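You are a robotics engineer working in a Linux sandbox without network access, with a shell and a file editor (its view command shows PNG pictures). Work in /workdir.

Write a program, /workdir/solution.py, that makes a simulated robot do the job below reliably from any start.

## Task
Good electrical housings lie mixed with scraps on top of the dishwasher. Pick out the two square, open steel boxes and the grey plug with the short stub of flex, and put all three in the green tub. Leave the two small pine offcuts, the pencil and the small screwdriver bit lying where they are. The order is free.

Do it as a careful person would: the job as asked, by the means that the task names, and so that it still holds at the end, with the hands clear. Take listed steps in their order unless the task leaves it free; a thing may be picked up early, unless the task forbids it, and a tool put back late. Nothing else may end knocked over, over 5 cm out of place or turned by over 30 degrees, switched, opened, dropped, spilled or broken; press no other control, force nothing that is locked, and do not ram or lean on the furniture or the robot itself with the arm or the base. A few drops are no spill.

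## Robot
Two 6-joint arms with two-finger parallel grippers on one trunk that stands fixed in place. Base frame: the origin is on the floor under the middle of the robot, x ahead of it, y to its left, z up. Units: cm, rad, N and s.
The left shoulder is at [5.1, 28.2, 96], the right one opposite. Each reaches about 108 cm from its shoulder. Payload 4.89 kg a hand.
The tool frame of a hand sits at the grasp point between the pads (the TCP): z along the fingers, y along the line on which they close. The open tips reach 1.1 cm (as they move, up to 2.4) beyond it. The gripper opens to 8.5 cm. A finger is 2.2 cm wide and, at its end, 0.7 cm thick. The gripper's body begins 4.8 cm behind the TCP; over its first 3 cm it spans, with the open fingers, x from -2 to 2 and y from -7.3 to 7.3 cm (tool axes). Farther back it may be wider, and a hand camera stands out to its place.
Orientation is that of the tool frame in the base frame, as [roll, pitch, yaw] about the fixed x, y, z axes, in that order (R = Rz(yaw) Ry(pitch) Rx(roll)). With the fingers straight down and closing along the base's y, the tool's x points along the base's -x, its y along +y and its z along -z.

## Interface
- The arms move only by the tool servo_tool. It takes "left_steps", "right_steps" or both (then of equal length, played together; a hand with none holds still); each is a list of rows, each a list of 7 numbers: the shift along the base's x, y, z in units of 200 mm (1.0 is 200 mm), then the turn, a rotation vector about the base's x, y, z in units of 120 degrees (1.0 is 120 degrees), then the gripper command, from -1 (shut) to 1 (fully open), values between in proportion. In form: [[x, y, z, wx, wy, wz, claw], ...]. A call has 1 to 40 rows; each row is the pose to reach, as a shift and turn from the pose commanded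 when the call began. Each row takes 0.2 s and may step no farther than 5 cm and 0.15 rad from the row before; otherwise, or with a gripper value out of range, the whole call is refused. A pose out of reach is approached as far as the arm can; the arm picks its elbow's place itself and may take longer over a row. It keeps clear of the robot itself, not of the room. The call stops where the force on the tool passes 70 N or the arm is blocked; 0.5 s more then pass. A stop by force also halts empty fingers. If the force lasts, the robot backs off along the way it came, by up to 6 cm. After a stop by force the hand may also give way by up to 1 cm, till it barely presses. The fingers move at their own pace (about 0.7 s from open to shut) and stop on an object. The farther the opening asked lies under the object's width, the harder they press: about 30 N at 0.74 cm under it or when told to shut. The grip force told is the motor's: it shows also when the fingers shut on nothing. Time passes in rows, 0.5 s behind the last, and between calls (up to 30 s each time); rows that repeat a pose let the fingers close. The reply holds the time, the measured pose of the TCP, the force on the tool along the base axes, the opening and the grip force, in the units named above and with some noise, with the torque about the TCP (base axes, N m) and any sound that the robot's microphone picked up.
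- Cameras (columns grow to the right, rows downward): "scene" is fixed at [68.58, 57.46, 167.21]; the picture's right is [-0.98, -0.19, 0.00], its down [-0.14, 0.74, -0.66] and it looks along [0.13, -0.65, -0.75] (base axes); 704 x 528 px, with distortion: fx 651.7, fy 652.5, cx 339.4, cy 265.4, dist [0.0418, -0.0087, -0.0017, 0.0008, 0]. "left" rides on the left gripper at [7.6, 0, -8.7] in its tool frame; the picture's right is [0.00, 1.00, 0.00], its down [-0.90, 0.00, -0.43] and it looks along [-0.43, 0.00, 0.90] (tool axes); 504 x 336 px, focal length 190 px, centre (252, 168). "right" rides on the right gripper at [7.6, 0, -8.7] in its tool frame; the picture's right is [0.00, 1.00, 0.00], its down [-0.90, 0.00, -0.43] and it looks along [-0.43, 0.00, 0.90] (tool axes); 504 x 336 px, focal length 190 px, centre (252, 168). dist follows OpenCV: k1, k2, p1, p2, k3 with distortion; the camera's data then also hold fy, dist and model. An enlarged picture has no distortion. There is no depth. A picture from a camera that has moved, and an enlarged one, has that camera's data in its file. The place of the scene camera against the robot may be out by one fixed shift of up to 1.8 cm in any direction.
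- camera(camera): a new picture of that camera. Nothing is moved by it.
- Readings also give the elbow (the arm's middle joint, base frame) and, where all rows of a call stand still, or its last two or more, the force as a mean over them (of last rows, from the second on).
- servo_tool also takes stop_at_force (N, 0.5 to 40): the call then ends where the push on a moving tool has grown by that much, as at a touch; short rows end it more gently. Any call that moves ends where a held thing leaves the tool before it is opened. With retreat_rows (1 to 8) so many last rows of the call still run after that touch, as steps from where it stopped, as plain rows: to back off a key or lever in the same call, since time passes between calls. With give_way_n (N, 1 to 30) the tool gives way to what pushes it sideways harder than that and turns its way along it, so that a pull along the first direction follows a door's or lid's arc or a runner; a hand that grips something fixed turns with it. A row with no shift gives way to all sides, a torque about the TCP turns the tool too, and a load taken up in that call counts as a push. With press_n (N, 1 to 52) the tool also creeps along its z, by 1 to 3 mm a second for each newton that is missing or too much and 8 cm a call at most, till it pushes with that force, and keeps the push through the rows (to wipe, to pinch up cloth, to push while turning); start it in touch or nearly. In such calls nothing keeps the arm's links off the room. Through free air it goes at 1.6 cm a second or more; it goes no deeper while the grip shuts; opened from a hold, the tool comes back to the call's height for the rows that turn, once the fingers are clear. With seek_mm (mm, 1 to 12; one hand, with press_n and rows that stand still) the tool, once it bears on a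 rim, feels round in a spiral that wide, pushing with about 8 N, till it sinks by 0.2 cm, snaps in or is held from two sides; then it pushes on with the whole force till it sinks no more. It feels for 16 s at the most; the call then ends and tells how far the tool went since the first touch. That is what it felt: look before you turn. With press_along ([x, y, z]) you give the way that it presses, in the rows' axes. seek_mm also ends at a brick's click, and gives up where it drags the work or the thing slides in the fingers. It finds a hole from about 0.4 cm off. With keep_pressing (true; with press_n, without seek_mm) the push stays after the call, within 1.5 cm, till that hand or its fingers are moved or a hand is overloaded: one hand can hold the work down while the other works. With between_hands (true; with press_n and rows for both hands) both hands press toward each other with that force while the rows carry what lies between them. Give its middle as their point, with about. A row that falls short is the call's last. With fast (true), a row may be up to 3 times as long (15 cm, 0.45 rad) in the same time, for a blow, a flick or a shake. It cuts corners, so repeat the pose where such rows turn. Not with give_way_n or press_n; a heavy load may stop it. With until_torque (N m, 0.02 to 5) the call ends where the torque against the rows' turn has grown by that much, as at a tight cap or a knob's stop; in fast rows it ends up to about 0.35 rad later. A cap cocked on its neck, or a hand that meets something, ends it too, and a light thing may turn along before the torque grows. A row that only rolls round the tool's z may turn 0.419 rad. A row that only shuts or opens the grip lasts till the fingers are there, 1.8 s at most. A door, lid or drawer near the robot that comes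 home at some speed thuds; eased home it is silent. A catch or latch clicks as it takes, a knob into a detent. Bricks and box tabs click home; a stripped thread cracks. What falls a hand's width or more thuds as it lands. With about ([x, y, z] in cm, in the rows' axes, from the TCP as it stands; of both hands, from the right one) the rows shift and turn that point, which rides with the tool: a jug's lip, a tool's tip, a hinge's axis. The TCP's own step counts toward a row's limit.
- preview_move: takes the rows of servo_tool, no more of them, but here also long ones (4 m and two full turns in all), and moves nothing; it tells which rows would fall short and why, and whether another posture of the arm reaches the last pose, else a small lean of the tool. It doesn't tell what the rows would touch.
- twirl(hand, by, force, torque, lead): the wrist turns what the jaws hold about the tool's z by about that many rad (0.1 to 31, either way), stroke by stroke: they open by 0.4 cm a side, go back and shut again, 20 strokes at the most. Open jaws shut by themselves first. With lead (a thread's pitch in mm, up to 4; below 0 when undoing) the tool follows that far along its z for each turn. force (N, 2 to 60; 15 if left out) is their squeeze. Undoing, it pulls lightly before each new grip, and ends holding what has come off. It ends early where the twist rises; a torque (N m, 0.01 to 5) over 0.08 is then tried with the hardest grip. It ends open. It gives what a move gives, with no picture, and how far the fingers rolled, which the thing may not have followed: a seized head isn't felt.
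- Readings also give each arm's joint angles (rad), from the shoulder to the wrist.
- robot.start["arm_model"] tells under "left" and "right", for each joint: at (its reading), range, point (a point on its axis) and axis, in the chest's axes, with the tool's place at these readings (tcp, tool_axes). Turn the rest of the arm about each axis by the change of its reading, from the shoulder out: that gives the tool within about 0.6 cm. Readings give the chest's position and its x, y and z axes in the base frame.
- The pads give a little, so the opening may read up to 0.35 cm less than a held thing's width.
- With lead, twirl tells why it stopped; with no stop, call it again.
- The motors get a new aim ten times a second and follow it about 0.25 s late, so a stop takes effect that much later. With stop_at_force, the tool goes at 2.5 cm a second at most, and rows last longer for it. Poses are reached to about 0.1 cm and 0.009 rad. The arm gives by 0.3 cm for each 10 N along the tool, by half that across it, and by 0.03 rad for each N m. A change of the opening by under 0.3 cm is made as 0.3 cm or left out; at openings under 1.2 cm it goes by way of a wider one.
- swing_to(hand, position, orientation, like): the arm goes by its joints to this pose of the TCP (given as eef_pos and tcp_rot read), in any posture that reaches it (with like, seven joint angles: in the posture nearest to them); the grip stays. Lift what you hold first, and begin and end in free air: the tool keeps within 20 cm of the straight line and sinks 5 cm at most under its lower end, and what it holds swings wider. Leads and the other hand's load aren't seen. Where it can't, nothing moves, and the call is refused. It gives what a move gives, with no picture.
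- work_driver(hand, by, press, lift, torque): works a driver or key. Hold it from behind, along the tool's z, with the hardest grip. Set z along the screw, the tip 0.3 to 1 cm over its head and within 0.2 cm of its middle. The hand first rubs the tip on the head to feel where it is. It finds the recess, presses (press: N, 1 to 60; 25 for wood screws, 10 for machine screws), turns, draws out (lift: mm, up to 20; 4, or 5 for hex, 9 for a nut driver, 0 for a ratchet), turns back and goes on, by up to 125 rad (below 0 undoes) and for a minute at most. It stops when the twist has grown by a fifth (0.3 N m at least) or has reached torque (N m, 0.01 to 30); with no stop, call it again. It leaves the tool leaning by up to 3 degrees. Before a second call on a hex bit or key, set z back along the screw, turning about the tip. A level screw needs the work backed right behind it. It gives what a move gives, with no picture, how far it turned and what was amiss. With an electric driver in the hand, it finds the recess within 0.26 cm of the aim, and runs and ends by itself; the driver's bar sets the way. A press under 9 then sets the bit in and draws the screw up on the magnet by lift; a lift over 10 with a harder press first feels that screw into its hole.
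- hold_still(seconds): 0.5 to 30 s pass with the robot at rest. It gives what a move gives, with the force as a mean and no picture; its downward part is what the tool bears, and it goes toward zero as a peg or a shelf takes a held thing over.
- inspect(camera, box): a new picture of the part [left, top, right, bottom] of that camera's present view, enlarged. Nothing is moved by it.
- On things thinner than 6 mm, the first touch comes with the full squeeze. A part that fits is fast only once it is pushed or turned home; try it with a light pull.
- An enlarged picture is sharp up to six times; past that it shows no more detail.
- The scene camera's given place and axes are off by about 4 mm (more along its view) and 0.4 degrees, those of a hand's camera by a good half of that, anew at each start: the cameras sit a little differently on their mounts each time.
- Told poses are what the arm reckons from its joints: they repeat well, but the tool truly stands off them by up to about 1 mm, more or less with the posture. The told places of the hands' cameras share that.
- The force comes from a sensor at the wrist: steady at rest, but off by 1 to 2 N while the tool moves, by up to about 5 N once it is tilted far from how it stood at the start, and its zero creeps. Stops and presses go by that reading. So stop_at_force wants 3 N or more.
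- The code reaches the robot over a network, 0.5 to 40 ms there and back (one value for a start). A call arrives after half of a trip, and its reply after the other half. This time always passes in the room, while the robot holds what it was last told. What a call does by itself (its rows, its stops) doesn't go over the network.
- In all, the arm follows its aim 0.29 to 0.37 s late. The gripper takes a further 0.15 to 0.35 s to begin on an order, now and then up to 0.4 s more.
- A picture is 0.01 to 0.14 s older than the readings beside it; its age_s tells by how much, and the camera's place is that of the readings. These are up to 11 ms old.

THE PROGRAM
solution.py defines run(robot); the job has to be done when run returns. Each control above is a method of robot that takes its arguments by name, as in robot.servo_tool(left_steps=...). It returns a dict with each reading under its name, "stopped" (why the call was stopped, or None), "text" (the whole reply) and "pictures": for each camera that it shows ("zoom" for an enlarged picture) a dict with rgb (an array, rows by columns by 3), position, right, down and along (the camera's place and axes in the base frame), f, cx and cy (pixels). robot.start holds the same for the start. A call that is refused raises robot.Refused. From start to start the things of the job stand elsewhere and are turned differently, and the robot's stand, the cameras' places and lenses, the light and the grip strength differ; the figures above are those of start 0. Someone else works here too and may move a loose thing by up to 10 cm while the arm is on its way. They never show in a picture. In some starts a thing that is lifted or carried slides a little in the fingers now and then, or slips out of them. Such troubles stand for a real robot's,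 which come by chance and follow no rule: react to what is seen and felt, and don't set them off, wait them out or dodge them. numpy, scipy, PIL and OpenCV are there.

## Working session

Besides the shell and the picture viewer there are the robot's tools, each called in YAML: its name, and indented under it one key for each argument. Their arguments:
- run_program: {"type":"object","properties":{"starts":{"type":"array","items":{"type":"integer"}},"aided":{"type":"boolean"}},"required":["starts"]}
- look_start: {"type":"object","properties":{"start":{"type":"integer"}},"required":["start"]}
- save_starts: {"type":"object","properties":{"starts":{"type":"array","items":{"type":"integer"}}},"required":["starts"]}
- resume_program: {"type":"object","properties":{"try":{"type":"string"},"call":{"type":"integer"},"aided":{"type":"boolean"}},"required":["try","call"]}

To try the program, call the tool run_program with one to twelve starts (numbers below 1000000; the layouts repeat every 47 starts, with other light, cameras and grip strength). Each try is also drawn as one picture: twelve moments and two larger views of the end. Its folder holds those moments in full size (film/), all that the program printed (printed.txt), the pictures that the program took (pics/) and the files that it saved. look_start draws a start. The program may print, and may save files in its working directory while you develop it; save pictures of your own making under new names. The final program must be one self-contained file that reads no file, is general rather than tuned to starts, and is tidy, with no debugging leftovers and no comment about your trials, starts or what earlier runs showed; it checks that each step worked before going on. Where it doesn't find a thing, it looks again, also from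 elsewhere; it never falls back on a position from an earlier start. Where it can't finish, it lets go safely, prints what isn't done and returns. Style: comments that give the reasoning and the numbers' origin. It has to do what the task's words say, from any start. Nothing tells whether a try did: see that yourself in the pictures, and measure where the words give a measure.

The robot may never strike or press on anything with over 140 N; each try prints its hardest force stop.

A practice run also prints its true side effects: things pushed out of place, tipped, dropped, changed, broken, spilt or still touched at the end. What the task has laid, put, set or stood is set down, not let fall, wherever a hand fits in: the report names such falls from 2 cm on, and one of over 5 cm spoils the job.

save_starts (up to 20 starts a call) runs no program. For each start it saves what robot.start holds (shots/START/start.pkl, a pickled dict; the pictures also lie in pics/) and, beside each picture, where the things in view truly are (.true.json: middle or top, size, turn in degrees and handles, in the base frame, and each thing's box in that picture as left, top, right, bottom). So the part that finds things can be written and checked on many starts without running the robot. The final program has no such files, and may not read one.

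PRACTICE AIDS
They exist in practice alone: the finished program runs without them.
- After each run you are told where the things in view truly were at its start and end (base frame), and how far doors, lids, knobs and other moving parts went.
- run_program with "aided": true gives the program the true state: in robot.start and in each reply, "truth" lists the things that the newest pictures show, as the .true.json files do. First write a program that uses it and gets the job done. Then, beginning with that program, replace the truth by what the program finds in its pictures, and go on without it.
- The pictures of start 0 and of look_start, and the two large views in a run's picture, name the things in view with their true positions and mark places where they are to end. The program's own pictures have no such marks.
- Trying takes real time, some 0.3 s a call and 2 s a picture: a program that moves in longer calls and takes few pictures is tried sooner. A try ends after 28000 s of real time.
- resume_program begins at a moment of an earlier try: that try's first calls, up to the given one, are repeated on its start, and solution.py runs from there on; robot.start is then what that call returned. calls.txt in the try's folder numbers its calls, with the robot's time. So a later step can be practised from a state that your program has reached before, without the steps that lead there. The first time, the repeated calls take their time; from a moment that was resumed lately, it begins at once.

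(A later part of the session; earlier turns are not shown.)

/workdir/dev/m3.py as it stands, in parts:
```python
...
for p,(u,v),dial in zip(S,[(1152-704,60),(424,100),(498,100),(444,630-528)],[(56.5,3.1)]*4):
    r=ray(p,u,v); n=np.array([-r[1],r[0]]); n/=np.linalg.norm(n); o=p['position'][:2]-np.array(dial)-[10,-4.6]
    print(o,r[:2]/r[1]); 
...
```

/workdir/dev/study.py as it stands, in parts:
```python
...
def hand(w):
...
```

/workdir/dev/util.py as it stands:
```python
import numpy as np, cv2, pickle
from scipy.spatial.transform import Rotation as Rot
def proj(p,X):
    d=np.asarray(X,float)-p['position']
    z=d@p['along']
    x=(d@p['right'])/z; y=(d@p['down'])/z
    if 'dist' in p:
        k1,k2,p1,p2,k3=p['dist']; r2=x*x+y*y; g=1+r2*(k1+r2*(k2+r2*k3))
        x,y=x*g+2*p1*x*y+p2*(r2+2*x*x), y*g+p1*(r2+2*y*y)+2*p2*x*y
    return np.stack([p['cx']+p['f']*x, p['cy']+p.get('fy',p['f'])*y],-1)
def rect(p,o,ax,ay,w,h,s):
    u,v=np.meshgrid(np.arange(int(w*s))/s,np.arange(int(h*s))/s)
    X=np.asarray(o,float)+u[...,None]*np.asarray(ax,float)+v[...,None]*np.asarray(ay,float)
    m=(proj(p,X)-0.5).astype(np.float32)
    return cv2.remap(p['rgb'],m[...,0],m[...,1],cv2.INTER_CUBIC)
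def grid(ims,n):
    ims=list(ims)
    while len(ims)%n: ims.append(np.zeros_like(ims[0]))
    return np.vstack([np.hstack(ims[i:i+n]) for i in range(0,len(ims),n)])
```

View /workdir/dev/v.png

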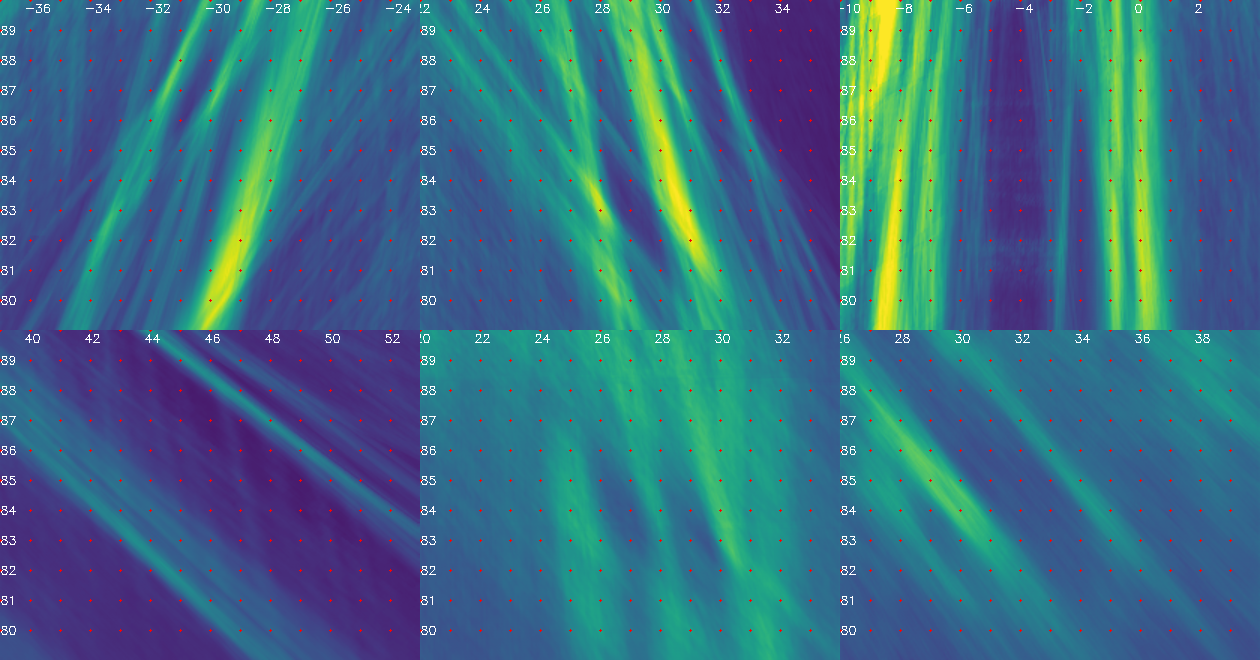

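```bash
cd /workdir; mkdir -p src; cat > src/a_head.py <<'EOF'
"""Put the two steel back boxes and the plug from the dishwasher top into the green tub.

The hand cameras find the dishwasher bay, the tub and the three things by matching their
known outlines.  All that is seen goes into a height map, against which each grip and each
move of the hand is checked.  The tub is narrower than the hand and stands near the end of
the arm's reach, so the pose in which a thing is set down in it is searched for.  A thing
that the arm nearest to the tub cannot grip well is first laid within its reach.

Units: cm, N and degrees.  Poses are 4 x 4 matrices in the base frame; a thing's own frame
has its origin under its middle, on what it stands on.
"""
import itertools
import math
from dataclasses import dataclass

import cv2
import numpy as np
from scipy import ndimage, optimize
from scipy.spatial.transform import Rotation


# ---------------------------------------------------------------------------- geometry

def pose(x=0.0, y=0.0, z=0.0, **turns):
    """A shift after turns in the order given, e.g. pose(1, 2, 3, ry=10, rz=90)."""
    result = np.eye(4)
    for name, angle in turns.items():
        turn = Rotation.from_euler(name[1], angle, degrees=True).as_matrix()
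        result[:3, :3] = turn @ result[:3, :3]
    result[:3, 3] = x, y, z
    return result


def apply(frame, points):
    """Points of a frame (or of a stack of frames) in the frame's parent."""
    return np.asarray(points) @ np.swapaxes(frame[..., :3, :3], -1, -2) + frame[..., None, :3, 3]


def gap(a, b):
    """Distance and angle between two poses."""
    angle = Rotation.from_matrix(a[:3, :3] @ b[:3, :3].T).magnitude()
    return float(np.linalg.norm(a[:3, 3] - b[:3, 3])), math.degrees(angle)


def trace(corners, spacing=0.7):
    """Points along a polyline."""
    corners = np.asarray(corners, float)
    return np.vstack([np.linspace(a, b, int(np.linalg.norm(b - a) / spacing) + 2)
                      for a, b in zip(corners, corners[1:])])


def prism(profile, axis, low, high):
    """Points on the edges of a prism; the profile lies across the axis (0, 1 or 2)."""
    ends = [np.insert(np.array(profile, float), axis, end, axis=1) for end in (low, high)]
    rings = [trace(np.vstack([end, end[:1]])) for end in ends]
    return np.vstack(rings + [trace(pair) for pair in zip(*ends)])


def block(x0, x1, y0, y1, z0, z1):
    return prism([(x0, y0), (x1, y0), (x1, y1), (x0, y1)], 2, z0, z1)


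# ---------------------------------------------------------------------------- the robot

# The arm's measures, from robot.start["arm_model"].
BASE = {"left": np.array([6.0, 42.0]), "right": np.array([6.0, -42.0])}
INWARD = {"left": -1, "right": 1}   # the sign of y toward the other arm
SHOULDER_Z = 96.0
ARM_LENGTH = 81.7                   # upper arm and forearm
WRIST_ASIDE = 13.4                  # from the forearm's plane inward to the wrist
WRIST_AHEAD = 10.0                  # from the wrist's first joint to its second
TOOL_LENGTH = 24.2                  # from there to the TCP
REACH_RESERVE = 0.7                 # keeps the elbow bent by 15 degrees, where it moves well
MAX_TWIST = 160.0                   # the last joint ends at 175 degrees either way
FULL_OPENING = 8.5
FINGERS_DOWN = pose(ry=180)
CAMERA = np.array([7.6, 0.0, -8.7])


def fingertip(opening):
    """How far the tips stand beyond the TCP: they swing on 5.7 cm links."""
    return math.sqrt(5.7 ** 2 - (opening / 2 - 0.52) ** 2) - 3.2


def finger_parts(opening):
    """The palm and the linkage in the tool frame, measured in side views of the hand."""
    face, tip = opening / 2, fingertip(opening)
    root = tip - 3.8
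    elbow_y = np.interp(opening, [0, 5, 8.5], [6.2, 6.85, 6.85])
    elbow_z = np.interp(opening, [0, 5, 8.5], [-6.2, -7.5, -8.6])
    finger = [
        prism([(face, tip), (face + 0.7, tip), (face + 1.25, tip - 0.6), (face + 1.25, root),
               (face, root)], 0, -1.1, 1.1),
        prism([(face + 0.2, root), (face + 2.95, root - 0.55), (face + 3.2, root - 1.1),
               (elbow_y, elbow_z + 0.3), (elbow_y - 0.3, elbow_z - 0.6), (3.7, -10.1)],
              0, -1.35, 1.35),
        prism([(face + 1.35, root - 1.4), (face + 0.15, root - 1.4), (0.6, -7.6), (2.0, -8.2)],
              0, -1.95, 1.95)]
    palm = prism([(-2, -4.8), (2, -4.8), (4.2, -8), (3.7, -10.1), (-3.7, -10.1), (-4.2, -8)],
                 0, -1.5, 1.5)
    return finger + [part * [1, -1, 1] for part in finger] + [palm]


def hand_points(opening):
    """The whole hand: fingers, camera on its stalk, the block opposite, and the round body."""
    camera = prism([(8.6, -8.25), (9.6, -10.3), (7.35, -11.4), (6.45, -9.35)], 1, -1.3, 1.3)
    stalk = prism([(6.9, -10.2), (3.7, -11.3), (3.7, -12.3), (7.3, -11.1)], 1, -0.6, 0.6)
    body = [(3.75 * math.cos(a), 3.75 * math.sin(a), z)
            for a in np.radians(range(0, 360, 18)) for z in np.arange(-10.1, -20, -1.2)]
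    parts = finger_parts(opening) + [camera, stalk, block(-5.45, -3.3, -1.7, 1.7, -11.9, -8.25),
                                     body]
    return np.unique(np.round(np.vstack(parts), 2), axis=0)

EOF
cat > src/b_things.py <<'EOF'

# ---------------------------------------------------------------------------- the things
# Sizes were measured in the hand cameras' pictures.

TOP = 81.2                          # height of the dishwasher's top
TUB_HALF = np.array([8.5, 6.0])
TUB_WALL = 0.4                      # also the thickness of its floor
TUB_HEIGHT = 14.5
BOX_HALF, BOX_WALL, BOX_HEIGHT = 3.6, 0.3, 3.5
PLUG_HALF, PLUG_HEIGHT, PIN_LENGTH = 2.5, 2.4, 1.9
FLEX = np.array([(-1.0, -2.6), (-1.65, -5.3), (-1.3, -6.2), (0.2, -8.1), (1.2, -8.6),
                 (2.2, -8.3), (3.9, -6.6)])
SCRAP_HEIGHT = 1.5                  # the offcuts are the tallest scraps

# What stands round the top, as x0, x1, y0, y1, height, from the middle of the front rail's
# inner edge: front and left rails, a bracket, both cabinets, the back panel, a pillar.
FURNITURE = [(-9, 0.2, -30, 30, 2.0), (0, 47, 27.8, 30.3, 2.2), (30, 35.5, 24.7, 28, 4.0),
             (-11, 48, -90, -29.8, 5.9), (-11, 48, 30.2, 90, 5.9), (46.3, 50, -90, 47, 6.5),
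             (20, 52, 46, 90, 150)]
BAY_MIDDLE = np.array([23.0, -1.0])
BAY_HALF = np.array([23.0, 28.8])


@dataclass(eq=False)
class Mark:
    """A level line on a thing, and the cue that shows it in a picture."""
    cue: str
    height: float
    corners: list


@dataclass(eq=False)
class Grip:
    """Where the tool stands in a thing's frame, and how wide the held part is."""
    tool: np.ndarray
    width: float
    opening: float
    cost: float


@dataclass(eq=False)
class Kind:
    """A thing in one of the ways that it can lie."""
    name: str
    marks: list
    symmetry: int       # it looks the same again after a turn by this angle
    parts: list         # convex solids; the first is the body
    grips: list


@dataclass(eq=False)
class Thing:
    kind: Kind
    pose: np.ndarray
    score: float


def rectangle(half_x, half_y, height, trim):
    """The four edges of a level face, without its rounded corners."""
    x, y = half_x - trim, half_y - trim
    return ([Mark("edge", height, [(side, -y), (side, y)]) for side in (-half_x, half_x)]
            + [Mark("edge", height, [(-x, side), (x, side)]) for side in (-half_y, half_y)])


def grips_at(spots, height, heading, width, opening, cost):
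    """Grips with the fingertips at these spots, closing across the heading.

    The hand may be pitched about the closing line, which leaves the pads flat on the thing;
    that lengthens the arm's reach and takes the camera away from what stands near.
    """
    grips = []
    for (x, y), pitch, flip in itertools.product(spots, range(-50, 51, 10), (0, 180)):
        tips = pose(x, y, height + 0.8 * abs(math.sin(math.radians(pitch))), rz=heading + flip)
        tool = tips @ pose(ry=pitch) @ FINGERS_DOWN @ pose(z=-fingertip(width))
        grips.append(Grip(tool, width, opening, cost + abs(pitch) / 20))
    return grips


def box_kinds():
    half, wall = BOX_HALF, BOX_HALF - BOX_WALL / 2
    solid = [block(-half, half, -half, half, 0, BOX_HEIGHT)]
    rim = rectangle(wall, wall, BOX_HEIGHT, 0.5)
    lugs = [Mark("brass", BOX_HEIGHT - 0.2, [(side, -0.3), (side, 0.3)]) for side in (-2.9, 2.9)]
    # Pinching a wall without a lug keeps the hand slim and lets the box hang far below it.
    pinches = grips_at([(0, -wall), (0, wall)], BOX_HEIGHT - 1.9, 0, BOX_WALL, 3.0, 0.0)
    spans = [grip for heading, spots in ((0, [(-1.8, 0), (0, 0), (1.8, 0)]),
                                         (90, [(0, -1.8), (0, 0), (0, 1.8)]))
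             for grip in grips_at(spots, BOX_HEIGHT - 2.1, heading, 2 * half, FULL_OPENING, 3.0)]
    edgewise = (grips_at([(0, 0)], 2 * half - 2.0, 0, BOX_HEIGHT, 6.5, 1.0)
                + grips_at([(0, 0)], 2 * half - 2.0, 90, 2 * half, FULL_OPENING, 3.0))
    return [Kind("box", rim + lugs, 180, solid, pinches + spans),
            # A box that has slipped from the hand may lie on its face or on a side.
            Kind("box", rim, 90, solid, spans),
            Kind("box", rectangle(half, BOX_HEIGHT / 2, 2 * half, 0.4), 180,
                 [block(-half, half, -BOX_HEIGHT / 2, BOX_HEIGHT / 2, 0, 2 * half)], edgewise)]


def plug_kind(side):
    """The plug with its pins along x; lying on its other face (side -1) it is mirrored."""
    half, flex = PLUG_HALF, FLEX * [1, side]
    marks = rectangle(half, half, PLUG_HEIGHT - 0.7, 0.9) + [
        Mark("pale", PLUG_HEIGHT, [(-1.4, -1.4), (1.4, -1.4), (1.4, 1.4), (-1.4, 1.4)]),
        Mark("brass", 1.3, [(half + 0.9, -1.1), (half + 0.9, 1.1)])]
    marks += [Mark("dark", 0.4, flex[first:first + 3]) for first in (0, 2, 4)]
    parts = [block(-half, half, -half, half, 0, PLUG_HEIGHT),
             block(half, half + PIN_LENGTH, -1.4, 1.4, 0.4, 2.0)]
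    for a, b in zip(flex, flex[1:]):
        across = 0.35 * np.array([a[1] - b[1], b[0] - a[0]]) / np.linalg.norm(b - a)
        parts.append(prism([a - across, b - across, b + across, a + across], 2, 0, 0.8))
    # The body is taken beside the flex; against a wall, from its back to its pins.
    grips = (grips_at([(0.8, 0)], 0.6, 0, 2 * half, 7.2, 0.0)
             + grips_at([(PIN_LENGTH / 2, 0)], 0.5, 90, 2 * half + PIN_LENGTH, FULL_OPENING, 3.0))
    return Kind("plug", marks, 360, parts, grips)


KINDS = {"box": box_kinds(), "plug": [plug_kind(1), plug_kind(-1)]}
BAY_MARKS = ([Mark("edge", 5.6, [(2, y), (20, y)]) for y in (-31.65, -29.9, 30.3, 32.1)]
             + [Mark("edge", 1.5, [(x, -20), (x, 20)]) for x in (-8.2, -7.2, -0.8, 0.1)]
             + [Mark("edge", 2.0, [(2, 28), (20, 28)])])

EOF
cat > src/c_vision.py <<'EOF'

# ---------------------------------------------------------------------------- seeing

class View:
    """One picture of a hand camera, and which of its pixels the robot does not cover."""

    def __init__(self, picture, covering):
        self.picture = picture
        rgb = picture["rgb"].astype(np.float32)
        self.log = np.log(rgb + 15)     # contrasts then do not depend on the exposure
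        red, green, blue = np.moveaxis(cv2.GaussianBlur(rgb, (0, 0), 1.0), 2, 0)
        self.green = (green - np.maximum(red, blue) > 0.3 * green + 3).astype(np.float32)
        covered = sum(self.shadow(part) for part in covering)
        self.open = (cv2.dilate(covered, np.ones((11, 11))) == 0).astype(np.float32)

    def project(self, points):
        """Pixel coordinates; what lies behind the camera goes far out of the picture."""
        picture = self.picture
        rays = points - picture["position"]
        scale = picture["f"] / np.maximum(rays @ picture["along"], 0.5)
        return np.stack([picture["cx"] - 0.5 + scale * (rays @ picture["right"]),
                         picture["cy"] - 0.5 + scale * (rays @ picture["down"])], -1)

    def shadow(self, points):
        """The pixels that a convex solid covers."""
        mask = np.zeros(self.green.shape, np.uint8)
        hull = cv2.convexHull(np.round(16 * self.project(points)).astype(np.int32))
        cv2.fillConvexPoly(mask, hull, 255, cv2.LINE_AA, shift=4)
        return mask.astype(np.float32) / 255

    def flatten(self, image, frame, half, scale):
        """An image of this view as it lies on a frame's xy plane: rows along x, columns along y."""
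        x, y = np.meshgrid(*[np.arange(-n, n + 1) / scale for n in half], indexing="ij")
        pixels = self.project(apply(frame, np.dstack([x, y, 0 * x]))).astype(np.float32)
        return cv2.remap(image, pixels, None, cv2.INTER_LINEAR)


def blur(image, sigma):
    return cv2.GaussianBlur(image, (0, 0), sigma)


def cue_maps(views, frame, half, scale):
    """How strongly each cue shows on a plane, from 0 to 1, over the views that see the spot.

    What truly lies on the plane falls on the same spot in all views; all else is thinned out.
    """
    sums, seen = {}, 0.0
    for view in views:
        usable = view.flatten(view.open * (1 - view.green), frame, half, scale) > 0.99
        weight = cv2.erode(usable.astype(np.float32), np.ones((3, 3)), iterations=scale // 3)
        colour = blur(view.flatten(view.log, frame, half, scale), 0.08 * scale)
        grey = colour.mean(axis=2)
        # Edges as the doubled angle of the gradient, so that both flanks of a rim add up.
        dx, dy = (slope * scale for slope in np.gradient(grey))
        xx, yy, xy = (blur(product, 0.12 * scale) for product in (dx * dx, dy * dy, dx * dy))
        energy = xx + yy + 0.35 ** 2    # the top's mottling stays under a slope of 0.35 a cm
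        around = blur(grey * weight, 1.5 * scale) / (blur(weight, 1.5 * scale) + 1e-4)
        wider = blur(grey * weight, 4.0 * scale) / (blur(weight, 4.0 * scale) + 1e-4)
        yellow = (colour[..., 0] + colour[..., 1]) / 2 - colour[..., 2]
        cues = {"edge": ((xx - yy) + 2j * xy) / energy,
                "dark": np.clip((around - grey) / 0.4, 0, 1),
                "pale": np.clip(0.3 + (grey - wider) / 0.4, 0, 1) * (yellow < 0.25),
                "brass": np.clip((yellow - 0.15) / 0.35, 0, 1)}
        for name, cue in cues.items():
            sums[name] = sums.get(name, 0) + weight * cue
        seen = seen + weight
    return {name: total / np.maximum(seen, 1) for name, total in sums.items()}


def match(views, marks, frame, span, yaws, scale):
    """Slide and turn marks over a frame's xy plane, within +-span.

    Gives the best score at each place, and a function from a place's index to its pose.  The
    score is a geometric mean, so every mark has to show, not only a few strong ones.
    """
    span = np.round(np.multiply(span, scale)).astype(int)
    border = int(scale * max(np.linalg.norm(mark.corners, axis=1).max() for mark in marks)) + 2
    maps = {height: cue_maps(views, frame @ pose(z=height), span + border, scale)
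            for height in {mark.height for mark in marks}}
    lines = [trace(mark.corners, max(0.5, math.dist(*mark.corners[:2]) / 12)) for mark in marks]
    scores = np.ones((len(yaws), *(2 * span + 1)), np.float32)
    for score, yaw in zip(scores, yaws):
        turn = pose(rz=yaw)[:2, :2]
        for mark, line in zip(marks, lines):
            cue = maps[mark.height][mark.cue]
            spots = np.round(scale * line @ turn.T).astype(int) + border
            total = sum(cue[i:i + score.shape[0], j:j + score.shape[1]] for i, j in spots)
            if mark.cue == "edge":
                along = complex(*turn @ (line[-1] - line[0]))
                total = -(total * np.complex64((abs(along) / along) ** 2)).real
            score *= np.maximum(total / len(line), 0.04) ** (1 / len(marks))

    def pose_at(index):
        return frame @ pose(*(np.array(index) - span) / scale,
                            rz=yaws[scores[:, index[0], index[1]].argmax()])
    return scores.max(axis=0), pose_at


def peak(scores):
    return np.unravel_index(scores.argmax(), scores.shape)


def refine(views, kind, frame):
    """The thing near this pose, to a millimetre and a degree."""
    scores, pose_at = match(views, kind.marks, frame, (0.8, 0.8), np.arange(-6, 6.1, 1.0), 10)
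    return Thing(kind, pose_at(peak(scores)), float(scores.max()))


def find_bay(views):
    """The frame of the dishwasher's top, which the robot faces from about 70 cm, or None."""
    scores, pose_at = match(views, BAY_MARKS, pose(70, 0, TOP), (14, 16), np.arange(-6, 7, 1.0), 4)
    find_bay.score = scores.max()
    return pose_at(peak(scores)) if scores.max() > 0.2 else None


def find_things(views, kind, frame, span, count):
    """The best few places for a kind of thing."""
    scores, pose_at = match(views, kind.marks, frame, span, np.arange(0, kind.symmetry, 5), 5)
    found = []
    for _ in range(count):
        i, j = peak(scores)
        found.append(refine(views, kind, pose_at((i, j))))
        scores[max(i - 15, 0):i + 16, max(j - 15, 0):j + 16] = 0
    return found


def tub_corners():
    """The tub's hull, with its corners rounded by 1 cm."""
    arc = [np.sign([math.cos(a), math.sin(a)]) * (TUB_HALF - 1) + [math.cos(a), math.sin(a)]
           for a in np.radians(np.arange(15, 360, 30))]
    return np.array([(x, y, z) for x, y in arc for z in (0, TUB_HEIGHT)])


def find_tub(views, around):
    """The pose at which the tub's hull best covers the green pixels, or None."""
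    hull = tub_corners()

    def misfit(place):
        points = apply(pose(place[0], place[1], TOP, rz=5 * place[2]), hull)
        wrong = sum((np.abs(view.shadow(points) - view.green) * view.open).sum() for view in views)
        return wrong / green

    green = sum((view.green * view.open).sum() for view in views)
    if green < 2000:
        return None
    # Every view that sees the middle of the tub sees green there.
    middle = around @ pose(z=TUB_HEIGHT / 2)
    votes = sum(view.flatten((2 * view.green - 1) * view.open, middle, (35, 35), 1)
                for view in views)
    x, y, _ = apply(middle, [[*np.subtract(peak(blur(votes, 4)), 35), 0]])[0]
    fits = [optimize.minimize(misfit, start, method="Nelder-Mead", options={
                "initial_simplex": np.vstack([start, start + 3 * np.eye(3)]),
                "xatol": 0.05, "fatol": 1e-3})
            for start in np.array([(x, y, yaw / 5) for yaw in (0, 45, 90, 135)])]
    best = min(fits, key=lambda fit: fit.fun)
    find_tub.score = best.fun
    return pose(best.x[0], best.x[1], TOP, rz=5 * best.x[2]) if best.fun < 0.35 else None

EOF
cat > dev/build.sh <<'EOF'
cd /workdir; cat src/*.py > ${1:-dev/sol.py}
EOF
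bash dev/build.sh
cat > dev/data.py <<'EOF'
import sys,glob,pickle,time; sys.path.insert(0,'/workdir/dev')
from sol import *
def mkview(l):
    h=l['cam']; st=l['state']; T=np.eye(4); T[:3,3]=st[h+'_eef_pos']; T[:3,:3]=Rotation.from_euler('xyz',st[h+'_tcp_rot']).as_matrix()
    return View(l['pic'],[apply(T,p) for p in finger_parts(st[h+'_width'])])
def truths(L):
    d={}
    for l in L:
        for t in l['truth']: d[(t['name'],tuple(t['centre']))]=t
    out={'box':[],'plug':[],'tub':[],'bay':[]}
    for t in d.values():
        c=t['centre']
        if 'back box' in t['name']: out['box'].append(pose(c[0],c[1],TOP,rz=t['yaw']))
        if 'plug' in t['name']: out['plug'].append(pose(c[0],c[1],TOP,rz=t['yaw'])@pose(-.95,3.55))
        if 'green tub' in t['name']: out['tub'].append(pose(c[0],c[1],TOP,rz=t['yaw']))
        if 'dial' in t['name']: out['bay'].append(pose(c[0]+10,c[1]-4.6,TOP))
    return out
def err(T,Ts,sym):
    if T is None: return 'NONE'
    t=min(Ts,key=lambda t:gap(t,T)[0]); d=T[:2,3]-t[:2,3]
    a=np.degrees(np.arctan2(T[1,0],T[0,0])-np.arctan2(t[1,0],t[0,0])); a=(a+sym/2)%sym-sym/2
    return f'{d[0]:+.1f},{d[1]:+.1f},{a:+.0f}'
EOF
cat > dev/t1.py <<'EOF'
from data import *
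for f in sorted(glob.glob(sys.argv[1]+'/log.pkl')):
    L=pickle.load(open(f,'rb')); tr=truths(L); V=[mkview(l) for l in L if l['name']=='survey']
    t0=time.time(); bay=find_bay(V); t1=time.time(); tub=find_tub(V,bay@pose(*BAY_MIDDLE)); t2=time.time()
    print(f.split('/')[1],'bay',err(bay,tr['bay'],360),f'{find_bay.score:.2f} tub',err(tub,tr['tub'],180),f'{find_tub.score:.2f}',end=' ')
    out=''
    for name,ks in KINDS.items():
        for i,k in enumerate(ks):
            F=find_things(V,k,bay@pose(*BAY_MIDDLE),BAY_HALF-1.5,3 if name=='box' and i<2 else 1)
            out+=f' | {name}{i} '+' '.join(f'{t.score:.2f}'+(f'({err(t.pose,tr[name],k.symmetry)})' if i==0 and j<len(tr[name]) else '') for j,t in enumerate(F))
    print(out,f'{t1-t0:.1f} {t2-t1:.1f} {time.time()-t2:.1f}',flush=True)
EOF
export OMP_NUM_THREADS=1; python3 dev/t1.py 'runs/009_*'
```

```text
009_start52 bay +0.2,+0.2,+0 0.57 tub +0.1,+0.1,+0 0.05  | box0 0.88(-0.2,+0.0,+0) 0.66(-0.3,-0.1,+1) 0.21 | box1 0.86 0.66 0.35 | box2 0.45 | plug0 0.74(-0.0,-0.2,-2) | plug1 0.49 1.6 0.9 7.0
009_start55 bay +0.0,-0.0,+0 0.47 tub +0.6,+0.3,+1 0.07  | box0 0.91(+0.1,-0.1,+1) 0.89(-0.1,-0.2,+0) 0.23 | box1 0.87 0.84 0.31 | box2 0.45 | plug0 0.71(+0.2,+0.1,-5) | plug1 0.49 1.3 0.8 7.1
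009_start56 bay +0.0,+0.0,+0 0.53 tub +0.0,+0.1,-1 0.04  | box0 0.88(-0.2,-0.0,-1) 0.80(-0.3,-0.1,+0) 0.22 | box1 0.87 0.74 0.19 | box2 0.33 | plug0 0.78(-0.2,+0.0,-4) | plug1 0.35 1.3 1.1 7.1
009_start58 bay +0.0,-0.2,+1 0.47 tub +0.5,-0.3,+0 0.10  | box0 0.81(-0.1,-0.3,+2) 0.62(-0.3,+0.1,+0) 0.23 | box1 0.78 0.61 0.38 | box2 0.38 | plug0 0.71(-0.2,-0.2,-2) | plug1 0.37 1.3 1.0 6.7
009_start59 bay +0.0,+0.5,+0 0.49 tub +0.8,+0.4,+0 0.07  | box0 0.79(-0.1,+0.0,+0) 0.62(-0.2,-0.1,+1) 0.18 | box1 0.84 0.61 0.24 | box2 0.37 | plug0 0.65(-0.2,-0.1,-1) | plug1 0.42 1.2 0.9 6.5
009_start60 bay +0.5,+0.5,+0 0.52 tub +0.5,+0.1,-1 0.08  | box0 0.79(-0.0,+0.2,-1) 0.72(+0.1,+0.5,+1) 0.21 | box1 0.77 0.73 0.22 | box2 0.28 | plug0 0.77(-0.2,+0.4,-2) | plug1 0.34 1.1 0.7 7.0
009_start61 bay +0.0,+0.2,+0 0.54 tub +0.4,+0.1,-0 0.06  | box0 0.88(-0.3,-0.3,+0) 0.86(-0.2,-0.0,+0) 0.21 | box1 0.83 0.80 0.21 | box2 0.31 | plug0 0.73(-0.2,-0.4,-1) | plug1 0.60 1.1 0.6 6.3
009_start62 bay -0.2,-0.0,+1 0.51 tub +0.5,+0.4,+1 0.07  | box0 0.82(-0.0,-0.1,+0) 0.75(-0.1,+0.4,+0) 0.21 | box1 0.76 0.79 0.28 | box2 0.34 | plug0 0.73(-0.1,-0.1,-2) | plug1 0.34 1.4 1.1 7.2
009_start63 bay +0.0,+0.2,+0 0.51 tub +0.7,+0.1,+1 0.11  | box0 0.88(-0.3,+0.0,-1) 0.82(-0.2,-0.1,+0) 0.20 | box1 0.85 0.76 0.39 | box2 0.37 | plug0 0.75(-0.1,+0.0,-4) | plug1 0.47 1.1 1.0 7.1
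009_start64 bay +0.0,+0.2,+0 0.52 tub +0.3,+0.1,+0 0.05  | box0 0.80(-0.2,-0.2,-1) 0.71(-0.3,-0.1,-0) 0.26 | box1 0.77 0.65 0.24 | box2 0.33 | plug0 0.69(-0.1,-0.1,-4) | plug1 0.35 1.2 1.0 7.3
009_start65 bay +0.2,+0.2,+0 0.60 tub +0.6,+0.1,-1 0.07  | box0 0.90(-0.2,+0.1,+0) 0.78(-0.3,+0.1,-1) 0.22 | box1 0.88 0.73 0.25 | box2 0.32 | plug0 0.80(-0.3,+0.2,-2) | plug1 0.52 1.3 1.0 6.8
009_start66 bay -0.2,+0.2,+0 0.59 tub +0.6,+0.0,+1 0.06  | box0 0.87(-0.2,-0.2,+1) 0.82(-0.0,-0.2,-1) 0.27 | box1 0.86 0.83 0.33 | box2 0.34 | plug0 0.84(-0.2,+0.1,-1) | plug1 0.45 1.2 1.3 6.7
```

```bash
cd /workdir; cat > dev/t2.py <<'EOF'
from data import *
from util import grid
ims=[]
for f in sorted(glob.glob('runs/00[79]_*/log.pkl')):
    L=pickle.load(open(f,'rb')); tr=truths(L); out=f.split('/')[1]
    for l in L:
        if l['name']=='survey': continue
        v=mkview(l); name='box' if 'box' in l['name'] else 'plug' if 'plug' in l['name'] else 'tub'
        p=np.array(l['state'][l['cam']+'_eef_pos']); t=min(tr[name],key=lambda t:np.linalg.norm(t[:3,3]-p)); fr=pose(t[0,3],t[1,3],TOP)
        if name=='tub':
            T=find_tub([v],fr); out+=f' | tub {err(T,[t],180)} {find_tub.score:.2f}'
            im=l['pic']['rgb'][:,:,::-1].copy()
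            for u in v.project(apply(t,tub_corners())): cv2.circle(im,tuple(np.round(u).astype(int)),1,(0,0,255),-1)
            im[(cv2.Canny((v.green*255).astype(np.uint8),50,100)>0)]=(255,255,0)
            im[(cv2.Canny((v.open*255).astype(np.uint8),50,100)>0)]=(255,0,255)
            ims.append(im)
        else:
            F=[find_things([v],k,fr,(7,7),1)[0] for k in KINDS[name]]
            out+=f' | {name} {err(F[0].pose,[t],F[0].kind.symmetry)} '+' '.join(f'{x.score:.2f}' for x in F)
    print(out,flush=True)
cv2.imwrite('dev/v.png',grid(ims[:6],3))
EOF
export OMP_NUM_THREADS=1; python3 dev/t2.py
```

```text
007_start0 | box -0.5,-0.2,+0 0.88 0.82 0.41 | plug -0.1,-0.2,-1 0.86 0.58 | box +0.2,+0.0,+0 0.95 0.93 0.30 | tub +0.5,+0.1,+1 0.02 | plug +0.3,+0.1,+2 0.79 0.48
007_start1 | box +0.0,+0.2,+0 0.92 0.89 0.25 | plug +0.1,+0.0,-2 0.91 0.41 | box -0.1,-0.5,+1 0.95 0.92 0.33 | tub +0.1,-0.2,-1 0.05 | plug -0.2,-0.4,-2 0.87 0.40
007_start10 | box -0.4,+0.1,-1 0.82 0.76 0.24 | plug -0.1,+0.1,-1 0.89 0.39 | box +0.0,-0.0,+0 0.93 0.90 0.32 | tub +0.3,-0.1,-0 0.05 | plug +0.2,-0.2,+0 0.87 0.37
007_start11 | box -0.5,+0.1,+1 0.90 0.86 0.20 | plug -0.2,-0.5,-2 0.89 0.44 | box +0.0,-0.2,+1 0.92 0.88 0.35 | tub +0.2,-0.1,-0 0.02 | plug +0.1,-0.3,-3 0.84 0.38
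007_start2 | box -0.1,+0.4,+1 0.96 0.94 0.35 | plug -0.0,+0.6,-2 0.93 0.38 | box +0.1,-0.4,+0 0.93 0.89 0.35 | tub +0.4,-0.1,+1 0.06 | plug +0.2,+0.1,-1 0.90 0.37
007_start3 | box -0.3,-0.0,-1 0.90 0.85 0.34 | plug -0.0,-0.3,-2 0.92 0.40 | box -0.0,-0.1,-1 0.94 0.91 0.30 | tub +0.4,+0.0,-0 0.05 | plug -0.0,-0.2,-2 0.90 0.40
007_start4 | box +0.2,-0.1,+0 0.92 0.88 0.32 | plug +0.2,+0.0,-3 0.90 0.40 | box +0.0,-0.2,-1 0.93 0.90 0.22 | tub +0.3,+0.0,+1 0.04 | plug -0.0,-0.1,-4 0.88 0.44
007_start5 | box -0.1,+0.1,-1 0.90 0.86 0.38 | plug +0.2,+0.0,+0 0.87 0.43 | box +0.1,-0.3,+0 0.93 0.90 0.31 | tub +0.3,-0.3,+1 0.03 | plug +0.2,-0.3,+0 0.89 0.37
007_start6 | box -0.1,-0.3,+0 0.88 0.83 0.26 | plug -0.0,-0.1,-2 0.85 0.64 | box +0.0,+0.0,-1 0.90 0.86 0.29 | tub +0.2,+0.0,-2 0.07 | plug +0.1,+0.1,-3 0.88 0.63
007_start7 | box +0.2,+0.0,+0 0.91 0.87 0.29 | plug +0.3,+0.0,-2 0.93 0.57 | box +0.1,+0.2,+1 0.95 0.92 0.38 | tub +0.1,-0.1,-0 0.02 | plug +0.0,-0.2,-1 0.87 0.51
007_start8 | box -0.1,-0.1,-1 0.89 0.84 0.23 | plug +0.2,-0.1,-2 0.91 0.53 | box +0.2,-0.1,+1 0.94 0.92 0.37 | tub +0.1,+0.1,+0 0.03 | plug +0.2,-0.1,+1 0.75 0.42
007_start9 | box +0.2,+0.0,+1 0.91 0.87 0.21 | plug +0.1,+0.2,-1 0.92 0.44 | box -0.2,+0.2,+0 0.95 0.92 0.33 | tub +0.3,+0.4,+1 0.03 | plug +0.1,+0.5,-2 0.89 0.46
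009_start52 | box -0.3,-0.3,-1 0.84 0.77 0.41 | plug +0.0,-0.4,-2 0.90 0.42 | box -0.3,+0.1,+0 0.94 0.91 0.38
009_start55 | box -0.2,+0.1,+2 0.80 0.72 0.28 | plug +0.2,-0.1,-2 0.86 0.45 | box +0.2,-0.1,+1 0.96 0.94 0.37
009_start56 | box +0.2,-0.5,-1 0.81 0.77 0.34 | plug +0.2,-0.1,+0 0.93 0.40 | box -0.3,+0.1,+0 0.96 0.94 0.32
009_start58 | box -0.1,+0.3,+1 0.83 0.77 0.33 | plug -0.8,-0.4,+4 0.69 0.36 | box +0.2,-0.1,+0 0.90 0.85 0.39
009_start59 | box -0.6,-0.3,-1 0.85 0.81 0.41 | plug -0.2,-0.3,-1 0.87 0.43 | box -0.1,+0.0,+0 0.95 0.92 0.22
009_start60 | box +0.1,+0.3,+1 0.76 0.67 0.49 | plug +0.1,-0.2,-2 0.94 0.39 | box +0.1,+0.3,+0 0.94 0.90 0.24
009_start61 | box -0.3,-0.6,+0 0.88 0.83 0.28 | plug -0.1,+0.2,-1 0.86 0.54 | box +0.1,+0.1,-1 0.91 0.87 0.23
009_start62 | box -0.1,+0.2,+1 0.83 0.77 0.27 | plug -0.1,+0.1,+0 0.77 0.48 | box -0.1,-0.1,+0 0.96 0.93 0.49
009_start63 | box +0.1,+0.3,+2 0.89 0.84 0.30 | plug +0.1,-0.3,-4 0.81 0.51 | box -0.1,-0.2,-1 0.95 0.93 0.27
009_start64 | box +0.0,+0.1,+0 0.76 0.66 0.17 | plug -0.4,-0.3,-1 0.90 0.38 | box -0.0,+0.1,-1 0.93 0.90 0.38
009_start65 | box -0.0,-0.0,+0 0.85 0.78 0.39 | plug -0.1,+0.2,-2 0.92 0.55 | box -0.2,-0.2,+0 0.96 0.94 0.34
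009_start66 | box -0.1,-0.2,+3 0.79 0.72 0.29 | plug -0.3,+0.2,-3 0.91 0.47 | box -0.1,-0.0,-1 0.93 0.89 0.38
```

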